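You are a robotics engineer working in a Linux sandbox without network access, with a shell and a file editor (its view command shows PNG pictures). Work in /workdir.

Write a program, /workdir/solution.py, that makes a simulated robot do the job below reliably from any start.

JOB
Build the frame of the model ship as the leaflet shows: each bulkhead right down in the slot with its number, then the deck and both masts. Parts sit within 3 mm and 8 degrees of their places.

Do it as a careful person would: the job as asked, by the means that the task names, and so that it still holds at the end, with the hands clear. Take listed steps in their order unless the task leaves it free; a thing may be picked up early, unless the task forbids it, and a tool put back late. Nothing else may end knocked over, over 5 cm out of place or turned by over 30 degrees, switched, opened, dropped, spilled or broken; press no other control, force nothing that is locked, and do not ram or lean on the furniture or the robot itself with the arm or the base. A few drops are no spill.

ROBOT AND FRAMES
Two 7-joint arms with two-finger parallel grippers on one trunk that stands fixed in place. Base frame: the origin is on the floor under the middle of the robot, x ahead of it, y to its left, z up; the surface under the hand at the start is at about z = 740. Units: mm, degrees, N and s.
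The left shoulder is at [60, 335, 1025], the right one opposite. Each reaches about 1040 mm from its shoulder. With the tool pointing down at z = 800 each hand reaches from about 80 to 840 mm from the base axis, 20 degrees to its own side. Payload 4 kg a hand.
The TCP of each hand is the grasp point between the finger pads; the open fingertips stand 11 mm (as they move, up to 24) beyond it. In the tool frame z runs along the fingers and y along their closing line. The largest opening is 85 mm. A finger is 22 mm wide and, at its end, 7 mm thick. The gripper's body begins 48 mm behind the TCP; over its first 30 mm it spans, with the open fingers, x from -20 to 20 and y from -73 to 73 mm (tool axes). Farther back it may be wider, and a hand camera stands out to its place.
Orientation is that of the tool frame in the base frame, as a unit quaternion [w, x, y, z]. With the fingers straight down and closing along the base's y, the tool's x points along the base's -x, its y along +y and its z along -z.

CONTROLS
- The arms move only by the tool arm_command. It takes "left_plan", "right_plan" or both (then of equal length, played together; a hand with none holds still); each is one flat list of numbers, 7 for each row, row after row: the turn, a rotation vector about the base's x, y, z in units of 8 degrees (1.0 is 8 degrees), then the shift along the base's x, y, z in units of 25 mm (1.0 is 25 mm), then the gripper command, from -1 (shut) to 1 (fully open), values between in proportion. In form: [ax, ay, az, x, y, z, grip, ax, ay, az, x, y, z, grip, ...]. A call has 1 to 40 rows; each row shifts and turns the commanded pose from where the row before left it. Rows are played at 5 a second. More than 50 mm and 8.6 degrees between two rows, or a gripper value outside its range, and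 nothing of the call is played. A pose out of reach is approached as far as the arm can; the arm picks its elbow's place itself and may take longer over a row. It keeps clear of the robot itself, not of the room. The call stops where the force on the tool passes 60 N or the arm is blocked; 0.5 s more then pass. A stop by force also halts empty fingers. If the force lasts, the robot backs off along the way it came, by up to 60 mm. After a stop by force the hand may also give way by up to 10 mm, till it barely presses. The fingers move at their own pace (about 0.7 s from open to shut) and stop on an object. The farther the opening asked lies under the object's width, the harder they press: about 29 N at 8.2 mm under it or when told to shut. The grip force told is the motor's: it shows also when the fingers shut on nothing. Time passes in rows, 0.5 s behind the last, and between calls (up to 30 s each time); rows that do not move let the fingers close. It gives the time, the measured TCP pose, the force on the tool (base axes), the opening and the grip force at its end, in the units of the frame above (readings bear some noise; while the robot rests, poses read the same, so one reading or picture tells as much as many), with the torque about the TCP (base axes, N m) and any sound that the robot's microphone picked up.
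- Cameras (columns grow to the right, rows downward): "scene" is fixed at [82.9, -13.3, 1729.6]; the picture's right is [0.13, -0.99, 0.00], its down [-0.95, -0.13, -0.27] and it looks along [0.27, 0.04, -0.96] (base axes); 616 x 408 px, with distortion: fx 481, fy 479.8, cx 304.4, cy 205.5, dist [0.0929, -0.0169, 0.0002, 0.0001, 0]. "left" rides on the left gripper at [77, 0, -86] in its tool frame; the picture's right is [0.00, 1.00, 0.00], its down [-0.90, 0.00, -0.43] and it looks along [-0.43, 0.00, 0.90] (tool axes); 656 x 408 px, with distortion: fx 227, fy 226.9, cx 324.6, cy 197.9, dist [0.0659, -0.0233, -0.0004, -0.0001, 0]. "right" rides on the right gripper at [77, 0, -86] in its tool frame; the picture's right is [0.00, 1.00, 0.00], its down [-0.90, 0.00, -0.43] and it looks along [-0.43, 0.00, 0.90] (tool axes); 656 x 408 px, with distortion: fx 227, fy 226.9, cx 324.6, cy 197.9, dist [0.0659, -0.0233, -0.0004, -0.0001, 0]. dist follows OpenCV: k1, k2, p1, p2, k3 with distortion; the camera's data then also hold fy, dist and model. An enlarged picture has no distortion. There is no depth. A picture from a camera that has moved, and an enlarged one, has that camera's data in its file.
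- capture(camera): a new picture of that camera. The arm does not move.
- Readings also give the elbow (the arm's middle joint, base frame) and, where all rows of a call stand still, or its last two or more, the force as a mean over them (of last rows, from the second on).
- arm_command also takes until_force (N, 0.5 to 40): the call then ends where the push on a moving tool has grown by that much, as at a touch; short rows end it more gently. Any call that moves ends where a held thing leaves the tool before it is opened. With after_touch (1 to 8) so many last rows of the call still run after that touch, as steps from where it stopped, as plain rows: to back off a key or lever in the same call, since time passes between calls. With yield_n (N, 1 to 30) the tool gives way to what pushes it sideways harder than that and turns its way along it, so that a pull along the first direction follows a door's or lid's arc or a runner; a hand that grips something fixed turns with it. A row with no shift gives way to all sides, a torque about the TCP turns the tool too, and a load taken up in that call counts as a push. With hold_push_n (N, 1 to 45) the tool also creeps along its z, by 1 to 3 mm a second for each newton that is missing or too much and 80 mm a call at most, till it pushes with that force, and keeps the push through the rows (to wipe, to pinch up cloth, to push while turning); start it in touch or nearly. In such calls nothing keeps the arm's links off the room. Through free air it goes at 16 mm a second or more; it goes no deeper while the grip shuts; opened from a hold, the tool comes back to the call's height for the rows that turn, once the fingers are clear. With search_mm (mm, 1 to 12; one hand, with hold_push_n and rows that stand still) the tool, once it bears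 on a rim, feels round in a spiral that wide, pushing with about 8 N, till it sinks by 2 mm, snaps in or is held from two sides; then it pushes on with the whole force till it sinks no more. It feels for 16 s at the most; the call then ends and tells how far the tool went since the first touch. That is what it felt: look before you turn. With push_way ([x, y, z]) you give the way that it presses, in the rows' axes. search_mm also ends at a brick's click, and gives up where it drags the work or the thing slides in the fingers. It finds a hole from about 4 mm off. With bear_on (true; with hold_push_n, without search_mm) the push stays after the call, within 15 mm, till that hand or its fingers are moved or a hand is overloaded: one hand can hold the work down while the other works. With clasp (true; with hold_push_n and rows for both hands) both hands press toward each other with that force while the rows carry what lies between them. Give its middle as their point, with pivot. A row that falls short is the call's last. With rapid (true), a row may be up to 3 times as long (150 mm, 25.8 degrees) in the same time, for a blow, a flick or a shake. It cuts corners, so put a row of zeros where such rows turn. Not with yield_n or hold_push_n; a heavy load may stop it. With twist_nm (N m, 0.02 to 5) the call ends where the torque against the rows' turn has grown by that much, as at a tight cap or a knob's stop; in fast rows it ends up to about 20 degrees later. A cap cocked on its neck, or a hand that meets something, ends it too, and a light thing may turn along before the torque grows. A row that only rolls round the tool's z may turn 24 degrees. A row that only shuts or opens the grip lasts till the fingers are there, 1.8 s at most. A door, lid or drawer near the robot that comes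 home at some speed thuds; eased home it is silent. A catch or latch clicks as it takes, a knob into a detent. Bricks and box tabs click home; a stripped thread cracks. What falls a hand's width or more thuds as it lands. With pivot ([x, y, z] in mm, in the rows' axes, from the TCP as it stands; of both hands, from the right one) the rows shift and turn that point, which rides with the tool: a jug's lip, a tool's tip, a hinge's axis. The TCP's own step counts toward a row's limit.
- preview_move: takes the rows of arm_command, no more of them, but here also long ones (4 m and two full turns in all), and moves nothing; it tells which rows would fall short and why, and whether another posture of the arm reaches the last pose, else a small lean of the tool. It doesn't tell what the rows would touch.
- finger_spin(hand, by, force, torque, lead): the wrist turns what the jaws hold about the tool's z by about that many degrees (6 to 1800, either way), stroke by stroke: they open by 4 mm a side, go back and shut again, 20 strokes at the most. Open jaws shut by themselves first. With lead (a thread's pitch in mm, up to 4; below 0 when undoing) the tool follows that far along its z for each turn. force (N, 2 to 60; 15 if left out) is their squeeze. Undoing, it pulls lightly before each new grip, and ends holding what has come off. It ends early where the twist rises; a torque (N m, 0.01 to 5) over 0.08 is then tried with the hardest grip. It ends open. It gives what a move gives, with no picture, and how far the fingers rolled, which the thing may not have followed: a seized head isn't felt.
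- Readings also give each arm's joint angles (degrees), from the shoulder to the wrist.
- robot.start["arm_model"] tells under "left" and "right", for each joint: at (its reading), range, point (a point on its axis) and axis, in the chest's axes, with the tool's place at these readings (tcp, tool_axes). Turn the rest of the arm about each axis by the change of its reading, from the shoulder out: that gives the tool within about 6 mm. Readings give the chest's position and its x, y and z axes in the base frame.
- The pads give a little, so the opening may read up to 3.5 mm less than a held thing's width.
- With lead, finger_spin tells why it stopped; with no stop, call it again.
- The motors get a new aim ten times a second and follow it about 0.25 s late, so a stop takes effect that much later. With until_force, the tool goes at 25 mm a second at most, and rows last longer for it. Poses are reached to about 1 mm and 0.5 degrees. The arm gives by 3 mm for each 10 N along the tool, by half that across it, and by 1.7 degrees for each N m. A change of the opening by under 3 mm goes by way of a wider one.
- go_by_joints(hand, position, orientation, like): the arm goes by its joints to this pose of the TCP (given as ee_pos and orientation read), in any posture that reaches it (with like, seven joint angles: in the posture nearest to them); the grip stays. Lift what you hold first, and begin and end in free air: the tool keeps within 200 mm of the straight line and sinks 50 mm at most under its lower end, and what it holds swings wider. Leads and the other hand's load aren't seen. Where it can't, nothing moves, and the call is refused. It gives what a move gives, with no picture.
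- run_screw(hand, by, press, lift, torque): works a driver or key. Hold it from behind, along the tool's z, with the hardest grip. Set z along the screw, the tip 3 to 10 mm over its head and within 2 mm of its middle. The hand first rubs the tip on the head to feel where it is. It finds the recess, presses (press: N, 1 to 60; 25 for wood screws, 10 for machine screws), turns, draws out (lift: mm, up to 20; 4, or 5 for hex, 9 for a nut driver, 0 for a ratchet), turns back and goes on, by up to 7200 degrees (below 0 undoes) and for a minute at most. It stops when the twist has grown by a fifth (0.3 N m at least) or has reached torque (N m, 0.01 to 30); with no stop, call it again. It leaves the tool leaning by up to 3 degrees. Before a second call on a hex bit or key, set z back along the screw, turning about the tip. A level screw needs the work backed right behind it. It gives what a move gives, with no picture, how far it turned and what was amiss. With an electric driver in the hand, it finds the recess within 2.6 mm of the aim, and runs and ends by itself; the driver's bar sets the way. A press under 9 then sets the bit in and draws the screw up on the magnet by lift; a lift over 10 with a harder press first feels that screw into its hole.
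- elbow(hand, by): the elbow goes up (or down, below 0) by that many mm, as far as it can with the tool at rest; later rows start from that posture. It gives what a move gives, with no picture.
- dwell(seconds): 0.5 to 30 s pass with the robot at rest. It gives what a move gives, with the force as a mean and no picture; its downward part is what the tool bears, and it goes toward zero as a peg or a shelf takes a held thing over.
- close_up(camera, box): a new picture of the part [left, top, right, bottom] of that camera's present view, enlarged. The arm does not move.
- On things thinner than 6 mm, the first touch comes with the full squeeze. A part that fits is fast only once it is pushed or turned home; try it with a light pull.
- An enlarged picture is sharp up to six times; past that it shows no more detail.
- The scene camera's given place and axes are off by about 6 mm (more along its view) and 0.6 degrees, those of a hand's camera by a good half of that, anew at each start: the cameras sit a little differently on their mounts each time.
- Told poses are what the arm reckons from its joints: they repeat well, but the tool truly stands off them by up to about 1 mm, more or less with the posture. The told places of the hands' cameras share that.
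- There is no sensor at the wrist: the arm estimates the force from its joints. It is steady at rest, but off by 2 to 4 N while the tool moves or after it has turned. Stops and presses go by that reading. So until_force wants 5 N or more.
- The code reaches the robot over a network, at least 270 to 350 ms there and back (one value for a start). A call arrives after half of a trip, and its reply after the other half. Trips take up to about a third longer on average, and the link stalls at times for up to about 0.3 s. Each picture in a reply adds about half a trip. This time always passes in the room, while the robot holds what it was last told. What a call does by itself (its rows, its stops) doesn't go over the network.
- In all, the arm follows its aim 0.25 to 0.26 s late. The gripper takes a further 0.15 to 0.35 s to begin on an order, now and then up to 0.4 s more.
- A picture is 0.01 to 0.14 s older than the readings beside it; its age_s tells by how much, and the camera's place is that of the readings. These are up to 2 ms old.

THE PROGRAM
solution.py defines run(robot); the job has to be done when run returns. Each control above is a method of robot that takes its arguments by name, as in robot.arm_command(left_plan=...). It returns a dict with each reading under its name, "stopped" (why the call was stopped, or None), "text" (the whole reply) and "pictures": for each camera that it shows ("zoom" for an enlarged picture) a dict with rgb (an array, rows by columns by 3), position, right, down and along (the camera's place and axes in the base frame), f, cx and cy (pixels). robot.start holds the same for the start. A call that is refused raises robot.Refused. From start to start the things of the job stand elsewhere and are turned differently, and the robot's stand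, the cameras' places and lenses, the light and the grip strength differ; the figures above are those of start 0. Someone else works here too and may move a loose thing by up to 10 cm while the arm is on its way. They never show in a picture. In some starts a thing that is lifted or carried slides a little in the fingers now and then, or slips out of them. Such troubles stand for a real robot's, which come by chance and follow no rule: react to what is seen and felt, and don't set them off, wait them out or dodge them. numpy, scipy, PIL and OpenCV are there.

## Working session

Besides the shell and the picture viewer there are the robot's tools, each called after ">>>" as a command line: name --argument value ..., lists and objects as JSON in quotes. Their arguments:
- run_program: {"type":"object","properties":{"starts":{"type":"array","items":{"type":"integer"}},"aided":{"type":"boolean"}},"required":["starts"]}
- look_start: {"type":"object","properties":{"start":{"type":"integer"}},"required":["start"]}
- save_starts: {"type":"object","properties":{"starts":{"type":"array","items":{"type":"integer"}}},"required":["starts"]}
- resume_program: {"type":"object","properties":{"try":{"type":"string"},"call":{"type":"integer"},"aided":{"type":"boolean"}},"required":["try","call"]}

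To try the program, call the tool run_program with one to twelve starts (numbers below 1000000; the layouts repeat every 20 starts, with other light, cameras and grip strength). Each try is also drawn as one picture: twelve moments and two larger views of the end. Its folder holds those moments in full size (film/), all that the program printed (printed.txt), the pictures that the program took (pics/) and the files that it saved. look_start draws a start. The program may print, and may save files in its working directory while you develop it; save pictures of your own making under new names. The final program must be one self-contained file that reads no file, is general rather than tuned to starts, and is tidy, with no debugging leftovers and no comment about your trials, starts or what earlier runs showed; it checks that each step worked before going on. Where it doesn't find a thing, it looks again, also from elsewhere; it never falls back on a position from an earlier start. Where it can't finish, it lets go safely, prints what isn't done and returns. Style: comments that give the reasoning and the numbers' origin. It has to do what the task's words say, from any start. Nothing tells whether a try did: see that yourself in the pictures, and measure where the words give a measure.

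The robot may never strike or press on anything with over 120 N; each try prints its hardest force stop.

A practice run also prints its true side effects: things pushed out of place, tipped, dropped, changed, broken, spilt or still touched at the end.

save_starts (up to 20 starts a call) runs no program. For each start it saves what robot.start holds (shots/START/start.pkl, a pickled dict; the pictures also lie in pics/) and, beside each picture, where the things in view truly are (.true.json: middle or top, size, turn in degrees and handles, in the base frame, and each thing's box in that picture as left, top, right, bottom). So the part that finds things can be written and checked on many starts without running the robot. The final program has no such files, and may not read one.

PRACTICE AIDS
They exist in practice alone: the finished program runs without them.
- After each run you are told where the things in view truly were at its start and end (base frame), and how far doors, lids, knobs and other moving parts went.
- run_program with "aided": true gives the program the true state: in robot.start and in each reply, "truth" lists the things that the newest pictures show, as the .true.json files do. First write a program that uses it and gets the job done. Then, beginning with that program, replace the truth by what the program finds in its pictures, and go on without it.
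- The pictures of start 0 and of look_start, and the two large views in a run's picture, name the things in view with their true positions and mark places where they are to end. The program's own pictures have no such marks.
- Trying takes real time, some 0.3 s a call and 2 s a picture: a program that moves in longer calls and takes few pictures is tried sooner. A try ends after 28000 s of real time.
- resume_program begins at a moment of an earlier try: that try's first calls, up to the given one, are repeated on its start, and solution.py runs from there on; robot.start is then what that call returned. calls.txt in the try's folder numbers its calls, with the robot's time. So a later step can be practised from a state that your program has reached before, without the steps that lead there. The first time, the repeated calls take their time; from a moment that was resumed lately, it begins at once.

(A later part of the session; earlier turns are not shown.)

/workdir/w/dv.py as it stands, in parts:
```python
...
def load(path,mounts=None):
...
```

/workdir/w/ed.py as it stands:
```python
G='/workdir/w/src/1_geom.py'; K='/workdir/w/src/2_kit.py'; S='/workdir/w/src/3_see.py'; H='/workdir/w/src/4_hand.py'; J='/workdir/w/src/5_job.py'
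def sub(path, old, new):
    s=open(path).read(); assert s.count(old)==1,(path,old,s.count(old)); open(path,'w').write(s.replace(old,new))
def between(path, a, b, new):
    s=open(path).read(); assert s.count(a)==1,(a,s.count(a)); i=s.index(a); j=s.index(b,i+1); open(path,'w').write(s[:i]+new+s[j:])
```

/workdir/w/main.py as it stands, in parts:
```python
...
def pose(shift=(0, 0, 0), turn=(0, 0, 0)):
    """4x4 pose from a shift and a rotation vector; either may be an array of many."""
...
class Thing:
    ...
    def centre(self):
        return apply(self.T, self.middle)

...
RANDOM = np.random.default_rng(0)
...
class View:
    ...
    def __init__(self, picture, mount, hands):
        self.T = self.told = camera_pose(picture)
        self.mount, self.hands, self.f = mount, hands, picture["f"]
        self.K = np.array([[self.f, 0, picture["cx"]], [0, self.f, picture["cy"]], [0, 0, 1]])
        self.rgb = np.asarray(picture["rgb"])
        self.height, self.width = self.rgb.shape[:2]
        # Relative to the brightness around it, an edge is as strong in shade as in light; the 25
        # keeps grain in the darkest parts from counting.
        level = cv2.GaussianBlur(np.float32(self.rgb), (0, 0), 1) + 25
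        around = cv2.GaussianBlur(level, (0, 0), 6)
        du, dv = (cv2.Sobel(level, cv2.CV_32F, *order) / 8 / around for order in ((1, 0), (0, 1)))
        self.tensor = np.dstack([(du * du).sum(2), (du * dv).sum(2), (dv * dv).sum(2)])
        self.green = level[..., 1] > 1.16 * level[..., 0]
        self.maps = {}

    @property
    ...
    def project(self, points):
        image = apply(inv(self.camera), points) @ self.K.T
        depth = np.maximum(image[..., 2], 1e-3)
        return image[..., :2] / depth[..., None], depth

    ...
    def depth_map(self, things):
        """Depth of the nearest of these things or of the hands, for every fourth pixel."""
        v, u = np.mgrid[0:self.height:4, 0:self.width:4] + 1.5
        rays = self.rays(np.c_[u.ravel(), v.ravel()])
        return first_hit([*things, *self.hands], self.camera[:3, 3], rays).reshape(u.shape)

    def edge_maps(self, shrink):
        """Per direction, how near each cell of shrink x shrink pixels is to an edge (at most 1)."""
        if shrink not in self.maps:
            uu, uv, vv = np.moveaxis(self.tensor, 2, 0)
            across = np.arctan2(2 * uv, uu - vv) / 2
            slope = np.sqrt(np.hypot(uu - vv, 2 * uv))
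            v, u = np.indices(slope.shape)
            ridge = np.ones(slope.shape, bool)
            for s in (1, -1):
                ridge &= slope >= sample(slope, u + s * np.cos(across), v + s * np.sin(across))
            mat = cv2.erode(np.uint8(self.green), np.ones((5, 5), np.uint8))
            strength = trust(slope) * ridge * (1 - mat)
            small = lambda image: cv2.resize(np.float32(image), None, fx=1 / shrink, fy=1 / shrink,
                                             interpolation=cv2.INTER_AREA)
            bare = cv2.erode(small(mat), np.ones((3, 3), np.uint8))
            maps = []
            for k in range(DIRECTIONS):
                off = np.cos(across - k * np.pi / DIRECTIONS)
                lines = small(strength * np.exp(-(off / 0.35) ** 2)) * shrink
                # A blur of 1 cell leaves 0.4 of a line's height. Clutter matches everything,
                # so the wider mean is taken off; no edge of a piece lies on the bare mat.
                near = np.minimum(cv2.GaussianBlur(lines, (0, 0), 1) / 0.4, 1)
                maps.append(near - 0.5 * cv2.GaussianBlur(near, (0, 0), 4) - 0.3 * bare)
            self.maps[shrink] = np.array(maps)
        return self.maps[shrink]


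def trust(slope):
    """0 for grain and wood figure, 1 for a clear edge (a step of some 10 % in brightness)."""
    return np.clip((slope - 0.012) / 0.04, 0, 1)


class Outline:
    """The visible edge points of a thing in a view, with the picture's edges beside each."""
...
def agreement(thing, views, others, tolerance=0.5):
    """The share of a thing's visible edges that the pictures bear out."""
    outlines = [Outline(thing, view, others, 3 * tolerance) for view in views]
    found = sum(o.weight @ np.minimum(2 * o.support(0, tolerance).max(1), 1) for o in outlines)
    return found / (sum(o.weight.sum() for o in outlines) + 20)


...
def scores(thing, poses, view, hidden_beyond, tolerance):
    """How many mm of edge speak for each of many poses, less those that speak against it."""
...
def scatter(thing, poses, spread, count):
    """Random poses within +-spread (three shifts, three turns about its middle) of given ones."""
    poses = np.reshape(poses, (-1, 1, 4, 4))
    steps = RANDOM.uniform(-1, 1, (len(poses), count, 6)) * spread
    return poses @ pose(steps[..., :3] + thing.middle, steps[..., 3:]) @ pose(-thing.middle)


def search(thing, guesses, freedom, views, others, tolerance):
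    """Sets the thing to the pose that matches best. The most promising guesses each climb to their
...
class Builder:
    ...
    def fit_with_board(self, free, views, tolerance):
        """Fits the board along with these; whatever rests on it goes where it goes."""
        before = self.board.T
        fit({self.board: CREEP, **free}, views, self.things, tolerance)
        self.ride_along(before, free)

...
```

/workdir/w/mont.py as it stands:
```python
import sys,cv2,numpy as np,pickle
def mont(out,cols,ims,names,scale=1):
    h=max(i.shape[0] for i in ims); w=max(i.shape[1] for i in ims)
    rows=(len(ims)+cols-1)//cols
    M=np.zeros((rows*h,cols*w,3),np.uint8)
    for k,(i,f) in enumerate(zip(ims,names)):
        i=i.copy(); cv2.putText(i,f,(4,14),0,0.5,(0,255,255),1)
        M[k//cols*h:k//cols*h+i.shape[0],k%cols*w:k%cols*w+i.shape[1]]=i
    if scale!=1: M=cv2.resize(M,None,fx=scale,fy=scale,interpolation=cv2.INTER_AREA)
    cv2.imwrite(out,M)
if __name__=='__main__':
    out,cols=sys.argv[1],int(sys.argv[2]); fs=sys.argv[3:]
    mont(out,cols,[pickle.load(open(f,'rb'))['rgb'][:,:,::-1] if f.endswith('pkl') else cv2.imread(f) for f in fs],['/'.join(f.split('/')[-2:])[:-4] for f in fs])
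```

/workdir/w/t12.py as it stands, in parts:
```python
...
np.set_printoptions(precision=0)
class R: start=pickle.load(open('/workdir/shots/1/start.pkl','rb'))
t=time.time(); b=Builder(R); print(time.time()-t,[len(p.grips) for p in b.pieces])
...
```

>>> run_program --starts '[1,3,5,7,8,12]' --aided true

```text
start 1: the program ran to its end; ended at 572 s after 336 calls; force stops 0; side effects: none; picture: runs/010_start1/film.png
truly, at the start (base frame, mm): bulkhead middle [435.0, 268.0, 796.0], turned 0.0 degrees; bulkhead middle [539.0, -268.0, 794.0], turned 0.0 degrees; bulkhead middle [383.0, -268.0, 793.0], turned 0.0 degrees; bulkhead middle [487.0, 268.0, 792.0], turned 0.0 degrees; bulkhead middle [487.0, -268.0, 793.0], turned 0.0 degrees; bulkhead middle [383.0, 268.0, 793.0], turned 0.0 degrees; bulkhead middle [539.0, 268.0, 794.0], turned 0.0 degrees; bulkhead middle [435.0, -268.0, 796.0], turned 0.0 degrees; deck middle [353.0, -1.0, 768.0], turned -90.0 degrees; tall mast middle [315.0, 215.0, 819.0], turned -90.0 degrees; short mast middle [315.0, -215.0, 805.0], turned -90.0 degrees; keel middle [493.0, 0.0, 798.0], turned -90.0 degrees; ship project board middle [425.0, 0.0, 770.0], turned -90.0 degrees; ship leaflet middle [711.0, -77.0, 873.0], turned -89.0 degrees; red tape gun middle [669.0, -556.0, 769.0], turned 10.0 degrees
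truly, at the end (base frame, mm): bulkhead middle [492.0, 133.0, 814.0], turned -90.0 degrees; bulkhead middle [575.0, -179.0, 751.0], turned -180.0 degrees; bulkhead middle [492.0, 57.0, 811.0], turned 90.0 degrees; bulkhead middle [492.0, 19.0, 810.0], turned -90.0 degrees; bulkhead middle [492.0, -19.0, 811.0], turned 90.0 degrees; bulkhead middle [492.0, -57.0, 811.0], turned -90.0 degrees; bulkhead middle [594.0, -12.0, 752.0], turned -176.0 degrees; bulkhead middle [458.0, -199.0, 761.0], turned 21.0 degrees; deck middle [352.0, -2.0, 768.0], turned -90.0 degrees; tall mast middle [314.0, 215.0, 819.0], turned -90.0 degrees; short mast middle [315.0, -215.0, 805.0], turned -90.0 degrees; ship leaflet middle [711.0, -77.0, 873.0], turned -89.0 degrees; keel middle [492.0, 0.0, 798.0], turned -90.0 degrees; ship project board middle [424.0, 0.0, 770.0], turned -90.0 degrees; red tape gun middle [669.0, -556.0, 769.0], turned 10.0 degrees
truly, parts that move: brown carton left top flap turns from 90 (shut) to 0 (open) degrees: 0 at the start, 0 to 0 on the way, 0 at the end
bulkhead 2: it slipped out of the fingers
bulkhead 2: there is no room for the fingers around it
bulkhead 2: there is no room for the fingers around it
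bulkhead 2: there is no room for the fingers around it
bulkhead 5: it slipped out of the fingers
bulkhead 6: it slipped out of the fingers
bulkhead 7: it slipped out of the fingers
bulkhead 7: there is no room for the fingers around it
bulkhead 7: there is no room for the fingers around it
bulkhead 7: there is no room for the fingers around it
bulkhead 8: it slipped out of the fingers
bulkhead 8: there is no room for the fingers around it
bulkhead 8: there is no room for the fingers around it
bulkhead 8: there is no room for the fingers around it
bulkhead 2: there is no room for the fingers around it
bulkhead 2: there is no room for the fingers around it
bulkhead 2: there is no room for the fingers around it
bulkhead 2: there is no room for the fingers around it
bulkhead 7: there is no room for the fingers around it
bulkhead 7: there is no room for the fingers around it
bulkhead 7: there is no room for the fingers around it
bulkhead 7: there is no room for the fingers around it
bulkhead 8: there is no room for the fingers around it
bulkhead 8: there is no room for the fingers around it
bulkhead 8: there is no room for the fingers around it
bulkhead 8: there is no room for the fingers around it
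Not done: bulkhead 2, bulkhead 7, bulkhead 8, deck, short mast, tall mast

start 3: the program ran to its end; ended at 607 s after 363 calls; force stops 0; side effects: none; picture: runs/010_start3/film.png
truly, at the start (base frame, mm): bulkhead middle [435.0, 218.0, 796.0], turned 0.0 degrees; bulkhead middle [539.0, -318.0, 794.0], turned 0.0 degrees; bulkhead middle [383.0, -318.0, 793.0], turned 0.0 degrees; bulkhead middle [487.0, 218.0, 792.0], turned 0.0 degrees; bulkhead middle [487.0, -318.0, 793.0], turned 0.0 degrees; bulkhead middle [383.0, 218.0, 793.0], turned 0.0 degrees; bulkhead middle [539.0, 218.0, 794.0], turned 0.0 degrees; bulkhead middle [435.0, -318.0, 796.0], turned 0.0 degrees; deck middle [353.0, -51.0, 768.0], turned -90.0 degrees; tall mast middle [315.0, 165.0, 819.0], turned -90.0 degrees; short mast middle [315.0, -265.0, 805.0], turned -90.0 degrees; keel middle [493.0, -50.0, 798.0], turned -90.0 degrees; ship leaflet middle [701.0, -119.0, 873.0], turned -95.0 degrees; ship project board middle [425.0, -50.0, 770.0], turned -90.0 degrees
truly, at the end (base frame, mm): bulkhead middle [493.0, 83.0, 814.0], turned -92.0 degrees; bulkhead middle [493.0, 45.0, 812.0], turned 90.0 degrees; bulkhead middle [493.0, 7.0, 811.0], turned 94.0 degrees; bulkhead middle [493.0, -31.0, 810.0], turned -90.0 degrees; bulkhead middle [493.0, -69.0, 811.0], turned -90.0 degrees; bulkhead middle [399.0, 84.0, 761.0], turned -167.0 degrees; bulkhead middle [493.0, -145.0, 812.0], turned -87.0 degrees; bulkhead middle [493.0, -183.0, 814.0], turned 90.0 degrees; deck middle [353.0, -51.0, 768.0], turned -90.0 degrees; tall mast middle [315.0, 165.0, 819.0], turned -90.0 degrees; short mast middle [315.0, -265.0, 805.0], turned -90.0 degrees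; ship leaflet middle [701.0, -119.0, 873.0], turned -95.0 degrees; keel middle [493.0, -50.0, 798.0], turned -90.0 degrees; ship project board middle [425.0, -50.0, 770.0], turned -90.0 degrees; red tape gun middle [669.0, -606.0, 769.0], turned 10.0 degrees
truly, parts that move: brown carton left wall turns from 90 (shut) to 0 (open) degrees: 2 at the start, 2 to 2 on the way, 2 at the end; brown carton left top flap turns from 90 (shut) to 0 (open) degrees: 0 at the start, 0 to 0 on the way, 0 at the end
bulkhead 1: it slipped out of the fingers
bulkhead 4: it slipped out of the fingers
bulkhead 5: it slipped out of the fingers
bulkhead 6: it slipped out of the fingers
bulkhead 6: there is no room for the fingers around it
bulkhead 6: there is no room for the fingers around it
bulkhead 6: there is no room for the fingers around it
bulkhead 8: it slipped out of the fingers
bulkhead 6: there is no room for the fingers around it
bulkhead 6: there is no room for the fingers around it
bulkhead 6: there is no room for the fingers around it
bulkhead 6: there is no room for the fingers around it
Not done: bulkhead 6, deck, short mast, tall mast

start 5: the program ran to its end; ended at 534 s after 314 calls; force stops 0; side effects: none; picture: runs/010_start5/film.png
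truly, at the start (base frame, mm): bulkhead middle [385.0, 318.0, 796.0], turned 0.0 degrees; bulkhead middle [489.0, -218.0, 794.0], turned 0.0 degrees; bulkhead middle [333.0, -218.0, 793.0], turned 0.0 degrees; bulkhead middle [437.0, 318.0, 792.0], turned 0.0 degrees; bulkhead middle [437.0, -218.0, 793.0], turned 0.0 degrees; bulkhead middle [333.0, 318.0, 793.0], turned 0.0 degrees; bulkhead middle [489.0, 318.0, 794.0], turned 0.0 degrees; bulkhead middle [385.0, -218.0, 796.0], turned 0.0 degrees; deck middle [303.0, 49.0, 768.0], turned -90.0 degrees; tall mast middle [265.0, 265.0, 819.0], turned -90.0 degrees; short mast middle [265.0, -165.0, 805.0], turned -90.0 degrees; keel middle [443.0, 50.0, 798.0], turned -90.0 degrees; ship leaflet middle [655.0, 32.0, 873.0], turned -87.0 degrees; ship project board middle [375.0, 50.0, 770.0], turned -90.0 degrees
truly, at the end (base frame, mm): bulkhead middle [415.0, 268.0, 753.0], turned -110.0 degrees; bulkhead middle [442.0, 146.0, 812.0], turned 90.0 degrees; bulkhead middle [442.0, 108.0, 811.0], turned 90.0 degrees; bulkhead middle [442.0, 70.0, 810.0], turned -90.0 degrees; bulkhead middle [442.0, 32.0, 811.0], turned 90.0 degrees; bulkhead middle [387.0, 185.0, 767.0], turned 0.0 degrees; bulkhead middle [442.0, -44.0, 812.0], turned -90.0 degrees; bulkhead middle [443.0, -82.0, 814.0], turned 90.0 degrees; deck middle [303.0, 48.0, 768.0], turned -90.0 degrees; tall mast middle [264.0, 265.0, 819.0], turned -90.0 degrees; short mast middle [265.0, -165.0, 805.0], turned -90.0 degrees; keel middle [443.0, 51.0, 798.0], turned -90.0 degrees; ship project board middle [375.0, 50.0, 770.0], turned -90.0 degrees; ship leaflet middle [655.0, 32.0, 873.0], turned -87.0 degrees; red tape gun middle [619.0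, -506.0, 769.0], turned 10.0 degrees
truly, parts that move: brown carton left wall turns from 90 (shut) to 0 (open) degrees: 2 at the start, 2 to 2 on the way, 2 at the end; brown carton left top flap turns from 90 (shut) to 0 (open) degrees: 0 at the start, 0 to 0 on the way, 0 at the end
bulkhead 1: it slipped out of the fingers
bulkhead 1: the left hand did not get to where it was sent
bulkhead 1: the left hand did not get to where it was sent
bulkhead 1: the left hand did not get to where it was sent
bulkhead 6: it slipped out of the fingers
bulkhead 6: there is no room for the fingers around it
bulkhead 6: there is no room for the fingers around it
bulkhead 6: there is no room for the fingers around it
bulkhead 7: it slipped out of the fingers
bulkhead 8: it slipped out of the fingers
bulkhead 1: there is no room for the fingers around it
bulkhead 1: there is no room for the fingers around it
bulkhead 1: there is no room for the fingers around it
bulkhead 1: there is no room for the fingers around it
bulkhead 6: there is no room for the fingers around it
bulkhead 6: there is no room for the fingers around it
bulkhead 6: there is no room for the fingers around it
bulkhead 6: there is no room for the fingers around it
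Not done: bulkhead 1, bulkhead 6, deck, short mast, tall mast

start 7: the program ran to its end; ended at 1106 s after 605 calls; force stops 0; side effects: none; picture: runs/010_start7/film.png
truly, at the start (base frame, mm): bulkhead middle [385.0, 368.0, 796.0], turned 0.0 degrees; bulkhead middle [489.0, -168.0, 794.0], turned 0.0 degrees; bulkhead middle [333.0, -168.0, 793.0], turned 0.0 degrees; bulkhead middle [437.0, 368.0, 792.0], turned 0.0 degrees; bulkhead middle [437.0, -168.0, 793.0], turned 0.0 degrees; bulkhead middle [333.0, 368.0, 793.0], turned 0.0 degrees; bulkhead middle [489.0, 368.0, 794.0], turned 0.0 degrees; bulkhead middle [385.0, -168.0, 796.0], turned 0.0 degrees; deck middle [303.0, 99.0, 768.0], turned -90.0 degrees; tall mast middle [265.0, 315.0, 819.0], turned -90.0 degrees; short mast middle [265.0, -115.0, 805.0], turned -90.0 degrees; keel middle [443.0, 100.0, 798.0], turned -90.0 degrees; ship project board middle [375.0, 100.0, 770.0], turned -90.0 degrees; ship leaflet middle [650.0, 4.0, 873.0], turned -94.0 degrees
truly, at the end (base frame, mm): bulkhead middle [443.0, 233.0, 814.0], turned 90.0 degrees; bulkhead middle [489.0, -168.0, 794.0], turned -3.0 degrees; bulkhead middle [333.0, -168.0, 793.0], turned 0.0 degrees; bulkhead middle [443.0, 119.0, 810.0], turned -90.0 degrees; bulkhead middle [443.0, -133.0, 757.0], turned 90.0 degrees; bulkhead middle [443.0, 43.0, 811.0], turned -90.0 degrees; bulkhead middle [443.0, 5.0, 812.0], turned -90.0 degrees; bulkhead middle [330.0, -16.0, 762.0], turned 167.0 degrees; deck middle [303.0, 98.0, 768.0], turned -90.0 degrees; tall mast middle [264.0, 315.0, 819.0], turned -90.0 degrees; short mast middle [265.0, -115.0, 805.0], turned -90.0 degrees; ship leaflet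 middle [650.0, 4.0, 873.0], turned -94.0 degrees; keel middle [443.0, 100.0, 798.0], turned -90.0 degrees; ship project board middle [375.0, 100.0, 770.0], turned -90.0 degrees; red tape gun middle [619.0, -456.0, 769.0], turned 10.0 degrees
truly, parts that move: brown carton left top flap turns from 90 (shut) to 0 (open) degrees: 0 at the start, 0 to 0 on the way, 0 at the end; brown carton left bottom flap turns from 90 (shut) to 0 (open) degrees: 0 at the start, 0 to 0 on the way, 0 at the end; brown carton left wall turns from 90 (shut) to 0 (open) degrees: 2 at the start, 2 to 2 on the way, 2 at the end
bulkhead 1: it slipped out of the fingers
bulkhead 1: the left hand did not get to where it was sent
bulkhead 1: the left hand did not get to where it was sent
bulkhead 1: the left hand did not get to where it was sent
bulkhead 2: the left hand did not get to where it was sent
bulkhead 2: the left hand did not get to where it was sent
bulkhead 2: the left hand did not get to where it was sent
bulkhead 2: the left hand did not get to where it was sent
bulkhead 3: the left hand did not get to where it was sent
bulkhead 3: the left hand did not get to where it was sent
bulkhead 3: the left hand did not get to where it was sent
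bulkhead 3: the left hand did not get to where it was sent
bulkhead 5: it slipped out of the fingers
bulkhead 5: it slipped out of the fingers
bulkhead 5: there is no room for the fingers around it
bulkhead 5: there is no room for the fingers around it
bulkhead 8: it slipped out of the fingers
bulkhead 8: there is no room for the fingers around it
bulkhead 8: there is no room for the fingers around it
bulkhead 8: there is no room for the fingers around it
bulkhead 2: the left hand did not get to where it was sent
bulkhead 2: the left hand did not get to where it was sent
bulkhead 2: the left hand did not get to where it was sent
bulkhead 2: the left hand did not get to where it was sent
bulkhead 3: the left hand did not get to where it was sent
bulkhead 3: the left hand did not get to where it was sent
bulkhead 3: the left hand did not get to where it was sent
bulkhead 3: the left hand did not get to where it was sent
bulkhead 5: there is no room for the fingers around it
bulkhead 5: there is no room for the fingers around it
bulkhead 5: there is no room for the fingers around it
bulkhead 5: there is no room for the fingers around it
bulkhead 8: the left hand did not get to where it was sent
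bulkhead 8: the left hand did not get to where it was sent
bulkhead 8: there is no room for the fingers around it
bulkhead 8: there is no room for the fingers around it
Not done: bulkhead 2, bulkhead 3, bulkhead 5, bulkhead 8, deck, short mast, tall mast

start 8: the program ran to its end; ended at 2127 s after 1096 calls; force stops 0; side effects: none; picture: runs/010_start8/film.png
truly, at the start (base frame, mm): bulkhead middle [485.0, 268.0, 796.0], turned 0.0 degrees; bulkhead middle [589.0, -268.0, 794.0], turned 0.0 degrees; bulkhead middle [433.0, -268.0, 793.0], turned 0.0 degrees; bulkhead middle [537.0, 268.0, 792.0], turned 0.0 degrees; bulkhead middle [537.0, -268.0, 793.0], turned 0.0 degrees; bulkhead middle [433.0, 268.0, 793.0], turned 0.0 degrees; bulkhead middle [589.0, 268.0, 794.0], turned 0.0 degrees; bulkhead middle [485.0, -268.0, 796.0], turned 0.0 degrees; deck middle [403.0, -1.0, 768.0], turned -90.0 degrees; tall mast middle [365.0, 215.0, 819.0], turned -90.0 degrees; short mast middle [365.0, -215.0, 805.0], turned -90.0 degrees; keel middle [543.0, 0.0, 798.0], turned -90.0 degrees; ship project board middle [475.0, 0.0, 770.0], turned -90.0 degrees; ship leaflet middle [762.0, -110.0, 873.0], turned -82.0 degrees
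truly, at the end (base frame, mm): bulkhead middle [542.0, 133.0, 814.0], turned -90.0 degrees; bulkhead middle [542.0, 95.0, 812.0], turned 89.0 degrees; bulkhead middle [542.0, 57.0, 811.0], turned 90.0 degrees; bulkhead middle [717.0, 92.0, 745.0], turned -88.0 degrees; bulkhead middle [542.0, -19.0, 811.0], turned 90.0 degrees; bulkhead middle [476.0, 122.0, 763.0], turned 40.0 degrees; bulkhead middle [542.0, -95.0, 812.0], turned -90.0 degrees; bulkhead middle [542.0, -133.0, 814.0], turned -90.0 degrees; deck middle [402.0, -1.0, 768.0], turned -90.0 degrees; tall mast middle [364.0, 215.0, 819.0], turned -90.0 degrees; short mast middle [364.0, -215.0, 805.0], turned -90.0 degrees; ship leaflet middle [762.0, -110.0, 873.0], turned -82.0 degrees; keel middle [542.0, 0.0, 798.0], turned -90.0 degrees; ship project board middle [474.0, 0.0, 770.0], turned -90.0 degrees; red tape gun middle [719.0, -556.0, 769.0], turned 10.0 degrees
truly, parts that move: brown carton left bottom flap turns from 90 (shut) to 0 (open) degrees: 0 at the start, 0 to 0 on the way, 0 at the end; brown carton left wall turns from 90 (shut) to 0 (open) degrees: 2 at the start, 2 to 2 on the way, 2 at the end; brown carton left top flap turns from 90 (shut) to 0 (open) degrees: 0 at the start, 0 to 0 on the way, 0 at the end; brown carton front bottom flap turns from 90 (shut) to 0 (open) degrees: 0 at the start, 0 to 0 on the way, 0 at the end; brown carton front top flap turns from 90 (shut) to 0 (open) degrees: 0 at the start, 0 to 0 on the way, 0 at the end
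bulkhead 2: it slipped out of the fingers
bulkhead 3: it slipped out of the fingers
bulkhead 4: it slipped out of the fingers
bulkhead 4: it was not found
bulkhead 4: it was not found
bulkhead 4: it was not found
bulkhead 6: it slipped out of the fingers
bulkhead 6: there is no room for the fingers around it
bulkhead 6: there is no room for the fingers around it
bulkhead 6: there is no room for the fingers around it
bulkhead 8: it slipped out of the fingers
bulkhead 4: it was not found
bulkhead 4: it was not found
bulkhead 4: it was not found
bulkhead 4: it was not found
bulkhead 6: there is no room for the fingers around it
bulkhead 6: there is no room for the fingers around it
bulkhead 6: there is no room for the fingers around it
bulkhead 6: there is no room for the fingers around it
Not done: bulkhead 4, bulkhead 6, deck, short mast, tall mast

start 12: the program ran to its end; ended at 564 s after 335 calls; force stops 0; side effects: none; picture: runs/010_start12/film.png
truly, at the start (base frame, mm): bulkhead middle [485.0, 218.0, 796.0], turned 0.0 degrees; bulkhead middle [589.0, -318.0, 794.0], turned 0.0 degrees; bulkhead middle [433.0, -318.0, 793.0], turned 0.0 degrees; bulkhead middle [537.0, 218.0, 792.0], turned 0.0 degrees; bulkhead middle [537.0, -318.0, 793.0], turned 0.0 degrees; bulkhead middle [433.0, 218.0, 793.0], turned 0.0 degrees; bulkhead middle [589.0, 218.0, 794.0], turned 0.0 degrees; bulkhead middle [485.0, -318.0, 796.0], turned 0.0 degrees; deck middle [403.0, -51.0, 768.0], turned -90.0 degrees; tall mast middle [365.0, 165.0, 819.0], turned -90.0 degrees; short mast middle [365.0, -265.0, 805.0], turned -90.0 degrees; keel middle [543.0, -50.0, 798.0], turned -90.0 degrees; ship project board middle [475.0, -50.0, 770.0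], turned -90.0 degrees; ship leaflet middle [777.0, -32.0, 873.0], turned -87.0 degrees
truly, at the end (base frame, mm): bulkhead middle [543.0, 83.0, 814.0], turned 90.0 degrees; bulkhead middle [543.0, 45.0, 812.0], turned 90.0 degrees; bulkhead middle [543.0, 7.0, 811.0], turned 90.0 degrees; bulkhead middle [543.0, -31.0, 810.0], turned -90.0 degrees; bulkhead middle [543.0, -69.0, 811.0], turned 91.0 degrees; bulkhead middle [543.0, -107.0, 811.0], turned -90.0 degrees; bulkhead middle [475.0, -143.0, 782.0], turned -87.0 degrees; bulkhead middle [543.0, -183.0, 814.0], turned 89.0 degrees; deck middle [403.0, -51.0, 768.0], turned -90.0 degrees; tall mast middle [365.0, 165.0, 819.0], turned -90.0 degrees; short mast middle [365.0, -265.0, 805.0], turned -90.0 degrees; keel middle [543.0, -50.0, 798.0], turned -90.0 degrees; ship project board middle [475.0, -50.0, 770.0], turned -90.0 degrees; red tape gun middle [719.0, -606.0, 769.0], turned 10.0 degrees; ship leaflet middle [777.0, -32.0, 873.0], turned -87.0 degrees
truly, parts that move: brown carton left top flap turns from 90 (shut) to 0 (open) degrees: 0 at the start, 0 to 0 on the way, 0 at the end
bulkhead 1: it slipped out of the fingers
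bulkhead 1: there is no room for the fingers around it
bulkhead 1: there is no room for the fingers around it
bulkhead 1: there is no room for the fingers around it
bulkhead 2: it slipped out of the fingers
bulkhead 5: it slipped out of the fingers
bulkhead 7: it slipped out of the fingers
bulkhead 7: the right hand did not get to where it was sent
bulkhead 7: the right hand did not get to where it was sent
bulkhead 7: the right hand did not get to where it was sent
bulkhead 7: the right hand did not get to where it was sent
bulkhead 7: the right hand did not get to where it was sent
bulkhead 7: the right hand did not get to where it was sent
bulkhead 7: the right hand did not get to where it was sent
Not done: bulkhead 7, deck, short mast, tall mast
```

```bash
cd /workdir; for s in 1 3 5 7 8 12; do echo "--$s"; grep -E 'DROP|PICK [bdst]|hand_over' runs/010_start$s/log.txt | grep -v 'no truth' | sed -E 's/spot \[[^]]*\]//; s/\[[0-9, ]+\]//; s/ +/ /g; s/bulkhead /b/; s/TRUE d=\[[^]]*\]//' | cut -c1-100 | head -16; done
cat > w/t14.py <<'E'
from dv import *
class R: start=pickle.load(open('/workdir/shots/1/start.pkl','rb'))
b=Builder(R)
def case(f):
    H=pickle.load(open(f,'rb')); d=f.rsplit('/',1)[0]
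    V=[load(f'{d}/v{i:03d}.pkl') for i in H['ids']]
    for t in (b.board,*b.pieces): t.T=V[0].p['things'].get(t.name)
    p=[q for q in b.pieces if q.name==H['name']][0]
    return H,V,p
if __name__=='__main__':
    ims=[]
    for f in sorted(glob.glob(f'/workdir/runs/{sys.argv[1]}_start*/hunt*.pkl')):
        H,V,p=case(f); p.T=H['T']; v=V[0]
        im=cv2.resize(v.rgb[:,:,::-1].copy(),None,fx=1,fy=1)
        u=v.project(p.centre[None])[0][0]
        im=cv2.getRectSubPix(im,(250,230),tuple(map(float,u)))
        cv2.putText(im,f.split('start')[1].replace('/hunt',':')[:-4]+' '+p.name[-1],(2,12),0,.45,(0,255,255),1); ims.append(im)
    while len(ims)%6: ims.append(ims[0]*0)
    cv2.imwrite('/workdir/w/o.png',np.vstack([np.hstack(ims[i:i+6]) for i in range(0,len(ims),6)]))
E
python3 w/t14.py 010
```

```text
--1
110.6 DROP b2 row 8 of 19 [ 36.1 -148.7 181.5]
126.2 PICK b2 at [ 82.9 -178.7 0.9] agr 0.77 ny 0.96 nz -0.28  tilt 107 yaw -180.0
236.3 DROP b5 row 6 of 19 [ -2.2 -238.5 184.5]
252.3 PICK b5 at [ 21.3 -278.9 44.8] agr 0.81 ny -0.3 nz -0.01  tilt 90 yaw 80.0
274.0 == hand_over right
343.7 DROP b6 row 10 of 19 [-40.9 97.9 178.8]
360.4 PICK b6 at [-69.7 137.8 30. ] agr 0.84 ny -0.0 nz 1.0  tilt 0 yaw -37.0
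418.2 DROP b7 row 13 of 19 [ 23.6 -25.9 177.2]
437.5 PICK b7 at [102.6 -11.9 2.2] agr 0.83 ny -0.94 nz -0.34  tilt 110 yaw -176.0
477.6 DROP b8 row 9 of 19 [ -24.8 -215.7 178.2]
494.2 PICK b8 at [ -33.4 -198.7 10.8] agr 0.85 ny 0.88 nz 0.19  tilt 79 yaw 21.0
--3
76.2 DROP b1 row 3 of 18 [-58.1 284.4 175.4]
92.5 PICK b1 at [-58.1 268. 45. ] agr 0.8 ny -0.0 nz 1.0  tilt 0 yaw 0.0
114.6 == hand_over left
137.6 == hand_over right
265.1 DROP b4 row 12 of 19 [ 13. 91.9 183. ]
281.4 PICK b4 at [-11.8 96.4 85.9] agr 0.87 ny 0.98 nz -0.18  tilt 101 yaw 171.0
301.8 == hand_over left
358.3 DROP b5 row 12 of 19 [ 13.1 -91.3 183.9]
372.5 PICK b5 at [ -70.9 -167. 12.9] agr 0.9 ny 0.94 nz -0.34  tilt 111 yaw -170.0
390.8 == hand_over right
450.2 DROP b6 row 11 of 19 [-28. 67.5 178.7]
465.1 PICK b6 at [-93.8 134.4 10. ] agr 0.85 ny 0.97 nz 0.13  tilt 83 yaw -167.0
532.3 DROP b8 row 3 of 19 [ -58.1 -285.1 152.2]
548.7 PICK b8 at [ -58.1 -261.8 51.8] agr 0.81 ny -0.01 nz 0.97  tilt 14 yaw 0.0
--5
74.9 DROP b1 row 10 of 18 [-10.3 187.6 173.8]
90.9 PICK b1 at [-26.2 217.8 2.2] agr 0.78 ny -1.0 nz -0.01  tilt 90 yaw 176.0
275.2 DROP b6 row 10 of 19 [-40.4 98.2 179.6]
291.4 PICK b6 at [-55.2 134.3 16.3] agr 0.84 ny 0.89 nz 0.44  tilt 63 yaw 0.0
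327.7 DROP b7 row 17 of 19 [ 18.7 -94.5 164.4]
355.2 PICK b7 at [-135.8 -101.4 27.5] agr 0.8 ny 0.04 nz -1.0  tilt 180 yaw -90.0
377.3 == hand_over right
444.6 DROP b8 row 2 of 19 [ -58.8 -284.8 124.6]
461.5 PICK b8 at [ -56.6 -267.4 44.9] agr 0.79 ny 0.0 nz 1.0  tilt 0 yaw -1.0
--7
77.2 DROP b1 row 4 of 18 [-51.3 270.7 174.2]
95.9 PICK b1 at [-63.5 266.5 60.9] agr 0.85 ny -0.39 nz 0.92  tilt 23 yaw -1.0
219.7 DROP b5 row 2 of 19 [ -5.4 -286.7 126.7]
236.6 PICK b5 at [ -6.1 -268.2 42.8] agr 0.86 ny 0.0 nz 1.0  tilt 0 yaw 0.0
270.6 PICK b5 at [ -0. -234.4 7. ] agr 0.84 ny -0.99 nz 0.14  tilt 83 yaw 90.0
381.1 DROP b8 row 15 of 19 [ 17. -132.7 179. ]
396.6 PICK b8 at [-112.8 -116.2 11.8] agr 0.84 ny 0.94 nz 0.33  tilt 72 yaw 167.0
469.2 PICK b8 at [-112.8 -116.3 12.1] agr 0.78 ny -0.95 nz 0.3  tilt 72 yaw 167.0
511.8 PICK b8 at [-112.2 -116.5 12.3] agr 0.8 ny -0.95 nz 0.3  tilt 72 yaw 167.0
554.9 PICK b8 at [-112.7 -115.9 12.4] agr 0.77 ny -0.95 nz 0.3  tilt 72 yaw 167.0
604.9 PICK b1 at [-70.2 267.5 52.9] agr 0.82 ny -1.0 nz -0.01  tilt 90 yaw 91.0
623.2 == hand_over left
782.7 PICK b8 at [-112.9 -116.2 12.3] agr 0.78 ny 0.95 nz 0.29  tilt 72 yaw 167.0
826.5 PICK b8 at [-112.4 -116.6 12.4] agr 0.79 ny -0.95 nz 0.3  tilt 72 yaw 167.0
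870.1 PICK b8 at [-112.6 -115.9 12.2] agr 0.77 ny -0.95 nz 0.29  tilt 72 yaw 167.0
925.0 PICK b8 at [-112.9 -116.3 12.3] agr 0.79 ny 0.95 nz 0.29  tilt 72 yaw 167.0
--8
109.9 DROP b2 row 9 of 19 [ 32.9 -112.9 181.3]
125.4 PICK b2 at [ 29.2 -147.2 48.3] agr 0.81 ny -0.0 nz 1.0  tilt 0 yaw 30.0
181.5 DROP b3 row 16 of 18 [ 18.7 57.6 166.7]
199.2 PICK b3 at [-10.1 62.6 92.3] agr 0.8 ny 0.04 nz 0.93  tilt 22 yaw 89.0
255.3 DROP b4 row 13 of 19 [ 14.5 68.2 182.3]
1009.1 DROP b6 row 10 of 19 [-39.8 98.8 179.1]
1023.8 PICK b6 at [-64.4 120.5 12.1] agr 0.8 ny 0.96 nz 0.19  tilt 78 yaw 34.0
1097.1 DROP b8 row 18 of 19 [ 16.6 -132.9 160.8]
1113.9 PICK b8 at [ -65. -134.3 25.1] agr 0.86 ny -0.01 nz -0.12  tilt 97 yaw 90.0
--12
75.6 DROP b1 row 10 of 18 [-10.7 188.3 174.4]
90.2 PICK b1 at [-37.9 163.3 22.1] agr 0.74 ny -1.0 nz -0.0  tilt 90 yaw 2.0
123.2 DROP b2 row 0 of 19 [ 45.1 -286.5 86.9]
139.0 PICK b2 at [ 45.8 -269. 43.5] agr 0.85 ny 0.0 nz 1.0  tilt 0 yaw -1.0
265.8 DROP b5 row 3 of 19 [ -6.3 -287.3 156.7]
283.1 PICK b5 at [ -5.6 -268.9 42.3] agr 0.87 ny -0.0 nz 1.0  tilt 0 yaw 0.0
376.0 DROP b7 row 18 of 19 [ 18.9 -94.5 163.7]
394.8 PICK b7 at [-67.4 -93.8 31.1] agr 0.83 ny -0.12 nz 0.03  tilt 88 yaw -87.0
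479.6 == hand_over right
```

View /workdir/w/o.png

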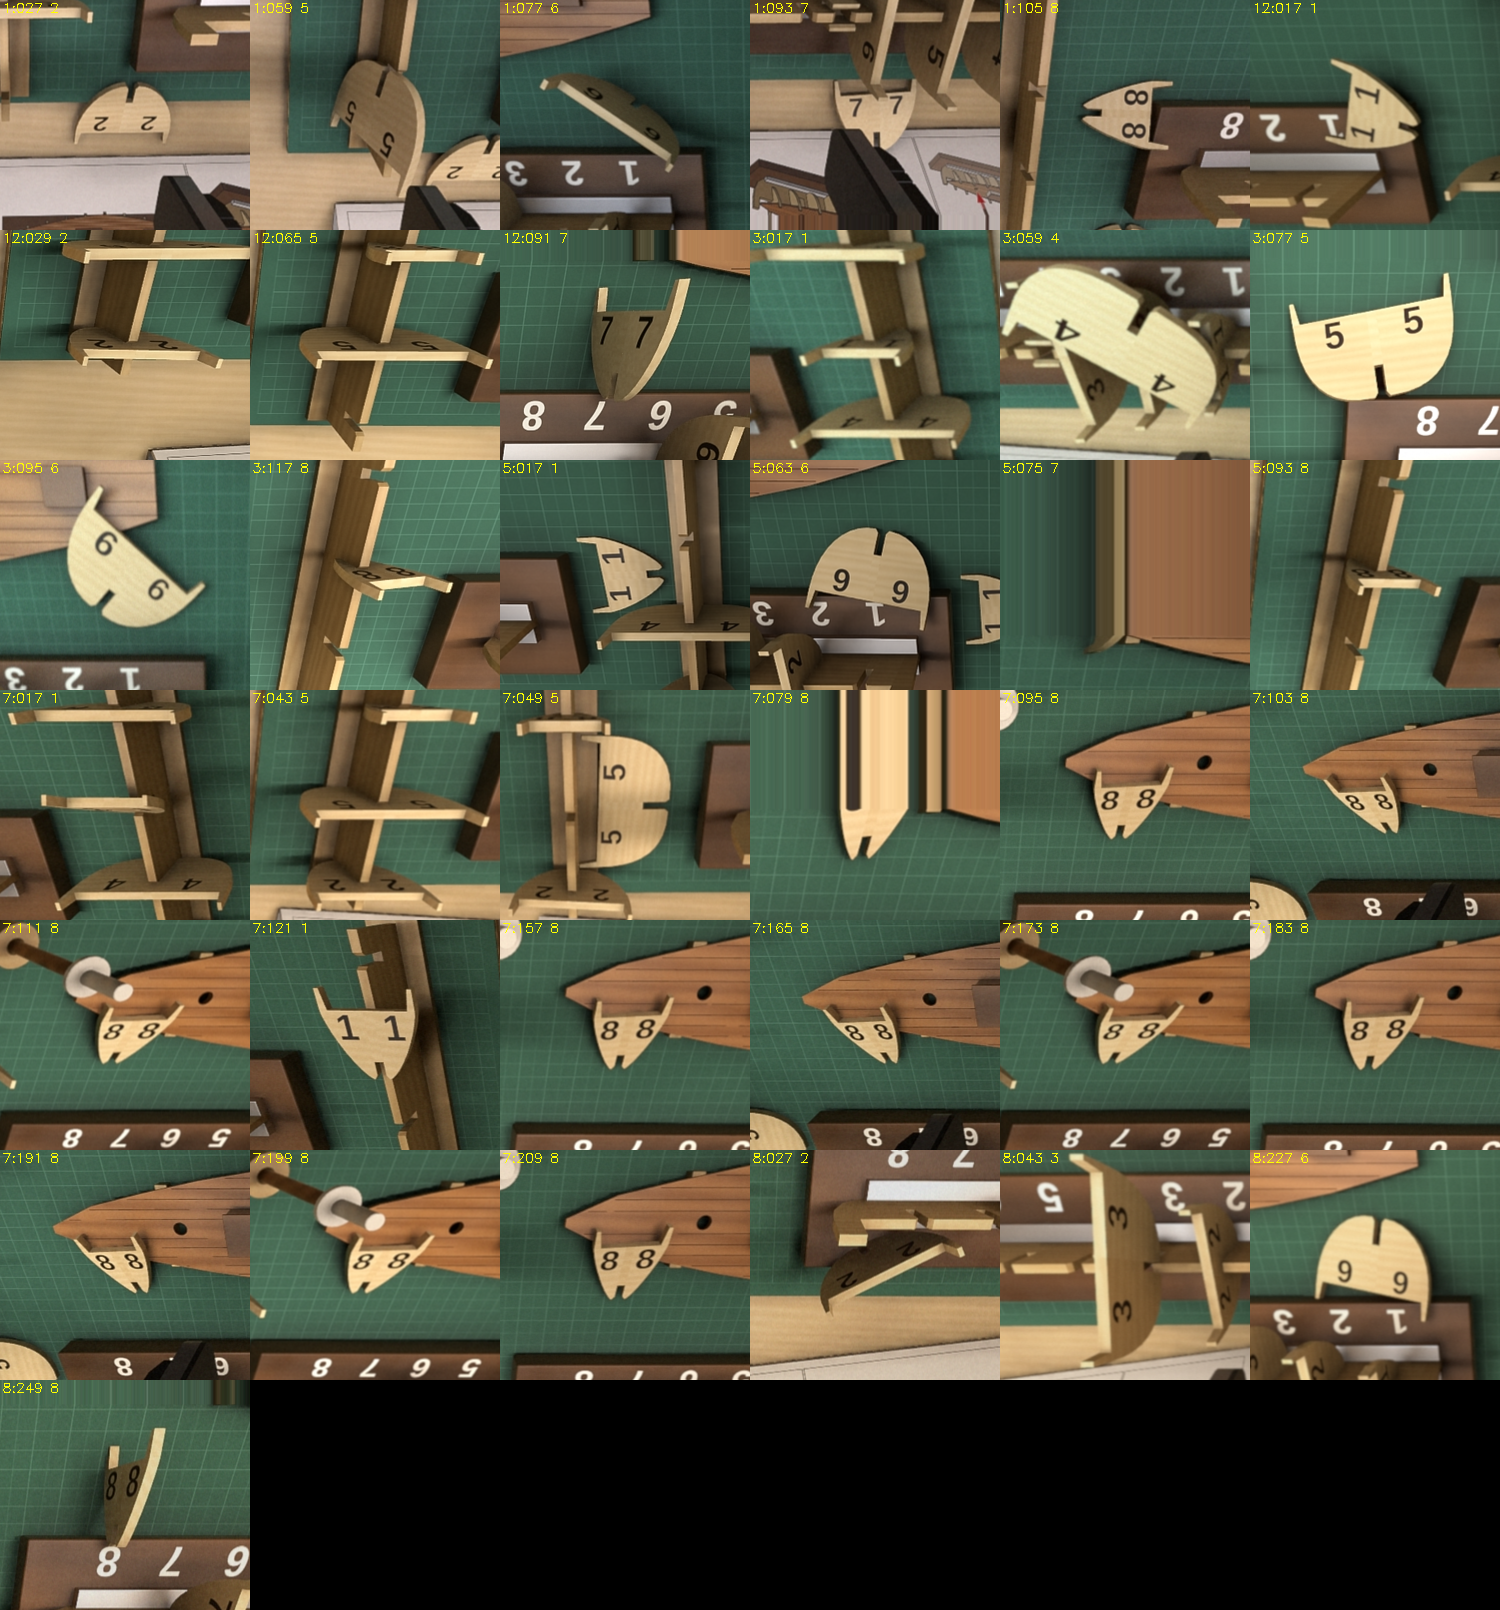

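```bash
cd /workdir/w; python3 - <<'E'
from ed import *
sub(S,'''        self.green = level[..., 1] > 1.16 * level[..., 0]
        self.maps = {}
''','''        self.mat = cv2.erode(np.uint8(level[..., 1] > 1.16 * level[..., 0]), np.ones((5, 5), np.uint8))
        self.ignored, self.maps = self.mat.copy(), {}
''')
sub(S,'''            mat = cv2.erode(np.uint8(self.green), np.ones((5, 5), np.uint8))
            strength = trust(slope) * ridge * (1 - mat)
''','''            strength = trust(slope) * ridge * (1 - self.ignored)
''')
sub(S,"bare = cv2.erode(small(mat),","bare = cv2.erode(small(self.mat),")
sub(S,'''    def edge_maps(self, shrink):''','''    def ignore(self, things):
        """Leaves out of searches the edges that these things account for."""
        for thing in things:
            outline = Outline(thing, self, things, 1)
            along = outline.across[:, ::-1] * (1, -1) * 1.5 / outline.pixel[:, None]
            lines = np.stack([outline.pixels - along, outline.pixels + along], 1)
            cv2.polylines(self.ignored, list(np.int32(lines + 0.5)), False, 1, 4)
        self.maps = {}

    def edge_maps(self, shrink):''')
E
cd ..; cat > w/t15.py <<'E'
from t14 import *
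ims=[]
for f in sys.argv[1:]:
    s,n=f.split(':'); H,V,p=case(f'/workdir/runs/010_start{s}/hunt{n}.pkl'); row=[]
    for v in V:
        v.ignore(b.things); m=v.edge_maps(1).max(0)
        im=v.rgb[:,:,::-1]//2; im[...,2]=np.maximum(im[...,2],np.clip(m*400,0,255)); row.append(cv2.resize(im,None,fx=.6,fy=.6,interpolation=cv2.INTER_AREA)[:244,:390])
    ims.append(np.hstack([cv2.resize(r,(390,244)) for r in row]))
cv2.imwrite('/workdir/w/o.png',np.vstack(ims))
E
python3 w/t15.py 1:027 3:095 12:017
```

```text
(no output)
```

View /workdir/w/o.png

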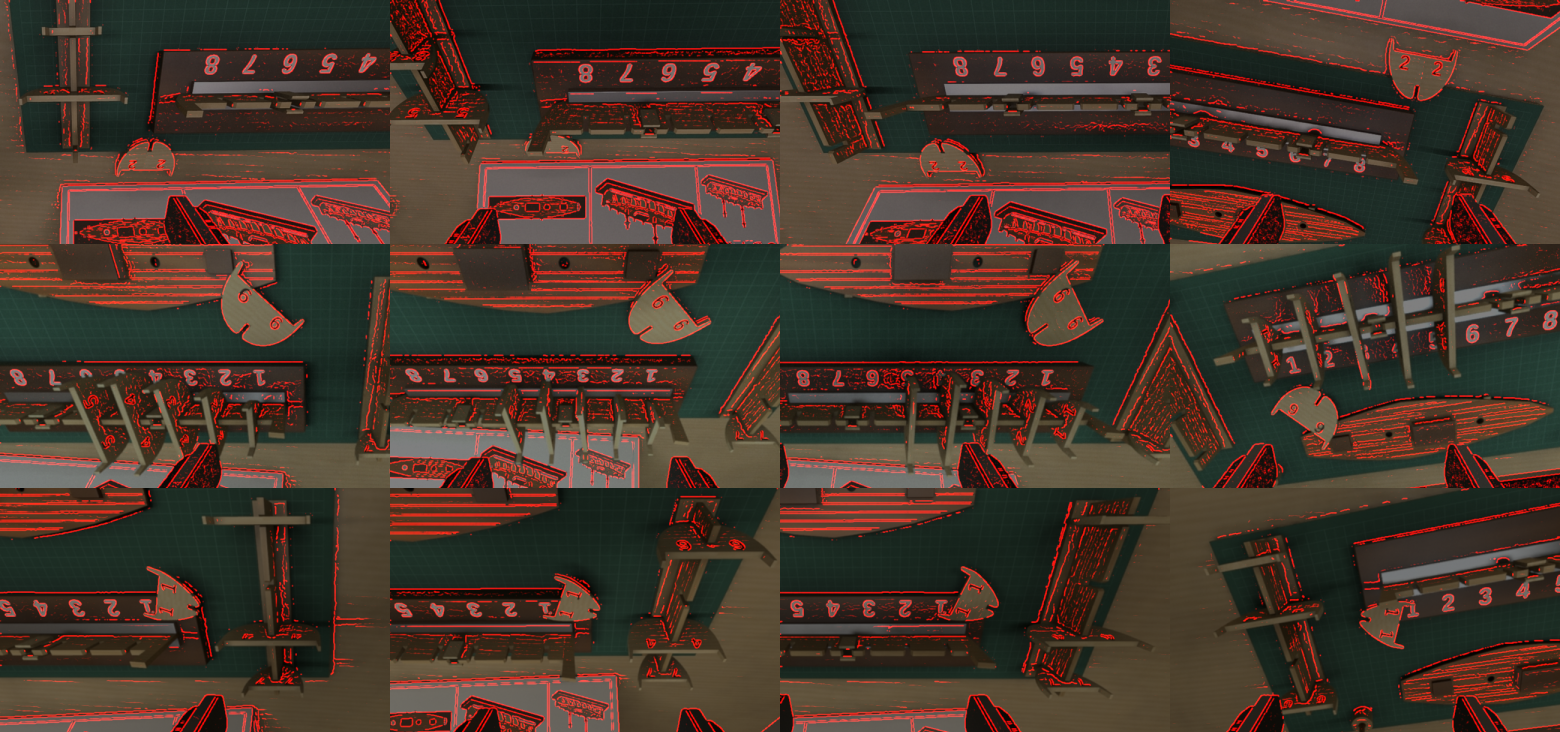

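```bash
cd /workdir; cat > w/t16.py <<'E'
from t14 import *
import os
os.environ['OMP_NUM_THREADS']='1'; cv2.setNumThreads(1)
F=[f for f in sorted(glob.glob('/workdir/runs/010_start*/hunt*.pkl')) if not('start7' in f and int(f[-7:-4])>80 and '121' not in f)]
part,N,tol=int(sys.argv[1]),int(sys.argv[2]),float(sys.argv[3])
for f in F[part::2]:
    H,V,p=case(f); t=time.time()
    for v in V: v.ignore(b.things)
    Rm=pose(turn=np.degrees(Rotation.random(N).as_rotvec()))
    flat=scatter(p,np.eye(4),(0,0,0,20,20,0),N//2)[0]@pose(turn=RANDOM.uniform(-180,180,(N//2,1))*(0,0,1))@p.lying[0]; Rm[:N//2,:3,:3]=flat[:,:3,:3]
    low=-(Rm[:,2,:3]@(p.points[::10]-p.middle).T).min(1)
    c=H['spot']+np.c_[RANDOM.uniform(-130,130,(N,2)),low-3+RANDOM.exponential(15,N)]
    G=pose(c)@Rm@pose(-p.middle)
    r=search(p,G,(1,)*6,V,b.things,tol)
    b.fit_with_board({p:(2,)*6},V,1.5); a=agreement(p,V,b.things)
    d=norm(p.centre-H['truth']['centre'])
    oth=[q for q in b.things if q is not p]
    rt=sum(scores(p,H['T'][None],v,v.depth_map(oth)+3,.7) for v in V)[0]
    print(f[-17:-4],p.name[-1],'OK ' if d<3 else 'BAD',round(d),'score',round(r),'true',round(rt),'agr',round(a,2),'dist',(np.array(H['truth']['centre'])-H['spot']).round(),round(time.time()-t),flush=True)
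E
export OMP_NUM_THREADS=1 OPENBLAS_NUM_THREADS=1; (python3 w/t16.py 0 150000 5 > /tmp/a & python3 w/t16.py 1 150000 5 > /tmp/b; wait); cat /tmp/a /tmp/b
```

```text
tart1/hunt027 2 OK  2 score 320 true 426 agr 0.77 dist [ 57. -47.   1.] 8
tart1/hunt077 6 OK  1 score 420 true 525 agr 0.84 dist [-16.  51.  30.] 8
tart1/hunt105 8 OK  1 score 384 true 445 agr 0.85 dist [ 1.  4. 11.] 8
art12/hunt029 2 BAD 157 score 269 true 342 agr 0.56 dist [-0. -1. 43.] 7
art12/hunt091 7 BAD 230 score 250 true 467 agr 0.71 dist [-68.   1.  31.] 8
tart3/hunt059 4 BAD 172 score 200 true 427 agr 0.49 dist [-7. 12. 86.] 8
tart3/hunt095 6 OK  1 score 593 true 644 agr 0.85 dist [-50.  77.  10.] 8
tart5/hunt017 1 OK  1 score 411 true 505 agr 0.78 dist [-2. 39.  2.] 8
tart5/hunt075 7 BAD 261 score 229 true 112 agr 0.58 dist [-137.   -7.   28.] 8
tart7/hunt017 1 OK  1 score 137 true 282 agr 0.85 dist [-10.  12.  61.] 8
tart7/hunt049 5 OK  1 score 457 true 502 agr 0.84 dist [   8. -109.    7.] 8
tart7/hunt121 1 OK  1 score 320 true 367 agr 0.82 dist [-7. -1. 53.] 8
tart8/hunt043 3 BAD 172 score 146 true 402 agr 0.5 dist [-10.   5.  92.] 8
tart8/hunt249 8 OK  0 score 223 true 423 agr 0.85 dist [-66.  -1.  25.] 8
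tart1/hunt059 5 BAD 198 score 323 true 298 agr 0.66 dist [ 28. -59.  45.] 8
tart1/hunt093 7 OK  1 score 362 true 381 agr 0.83 dist [96. 18.  2.] 8
art12/hunt017 1 OK  1 score 277 true 331 agr 0.74 dist [-13. -15.  22.] 7
art12/hunt065 5 OK  1 score 445 true 567 agr 0.88 dist [-1. -0. 42.] 7
tart3/hunt017 1 OK  1 score 178 true 252 agr 0.79 dist [-0.  0. 45.] 8
tart3/hunt077 5 OK  0 score 646 true 706 agr 0.9 dist [-67. -84.  13.] 8
tart3/hunt117 8 BAD 151 score 200 true 261 agr 0.62 dist [-0.  6. 52.] 8
tart5/hunt063 6 OK  0 score 467 true 595 agr 0.84 dist [-2. 48. 16.] 8
tart5/hunt093 8 BAD 172 score 145 true 230 agr 0.54 dist [ 2. -0. 45.] 8
tart7/hunt043 5 BAD 145 score 255 true 506 agr 0.57 dist [-1. -0. 43.] 8
tart7/hunt079 8 BAD 234 score 236 true 268 agr 0.59 dist [-114.   17.   12.] 8
tart8/hunt027 2 BAD 216 score 213 true 364 agr 0.57 dist [  8. -49.  48.] 8
tart8/hunt227 6 OK  1 score 542 true 571 agr 0.8 dist [-11.  33.  12.] 8
```

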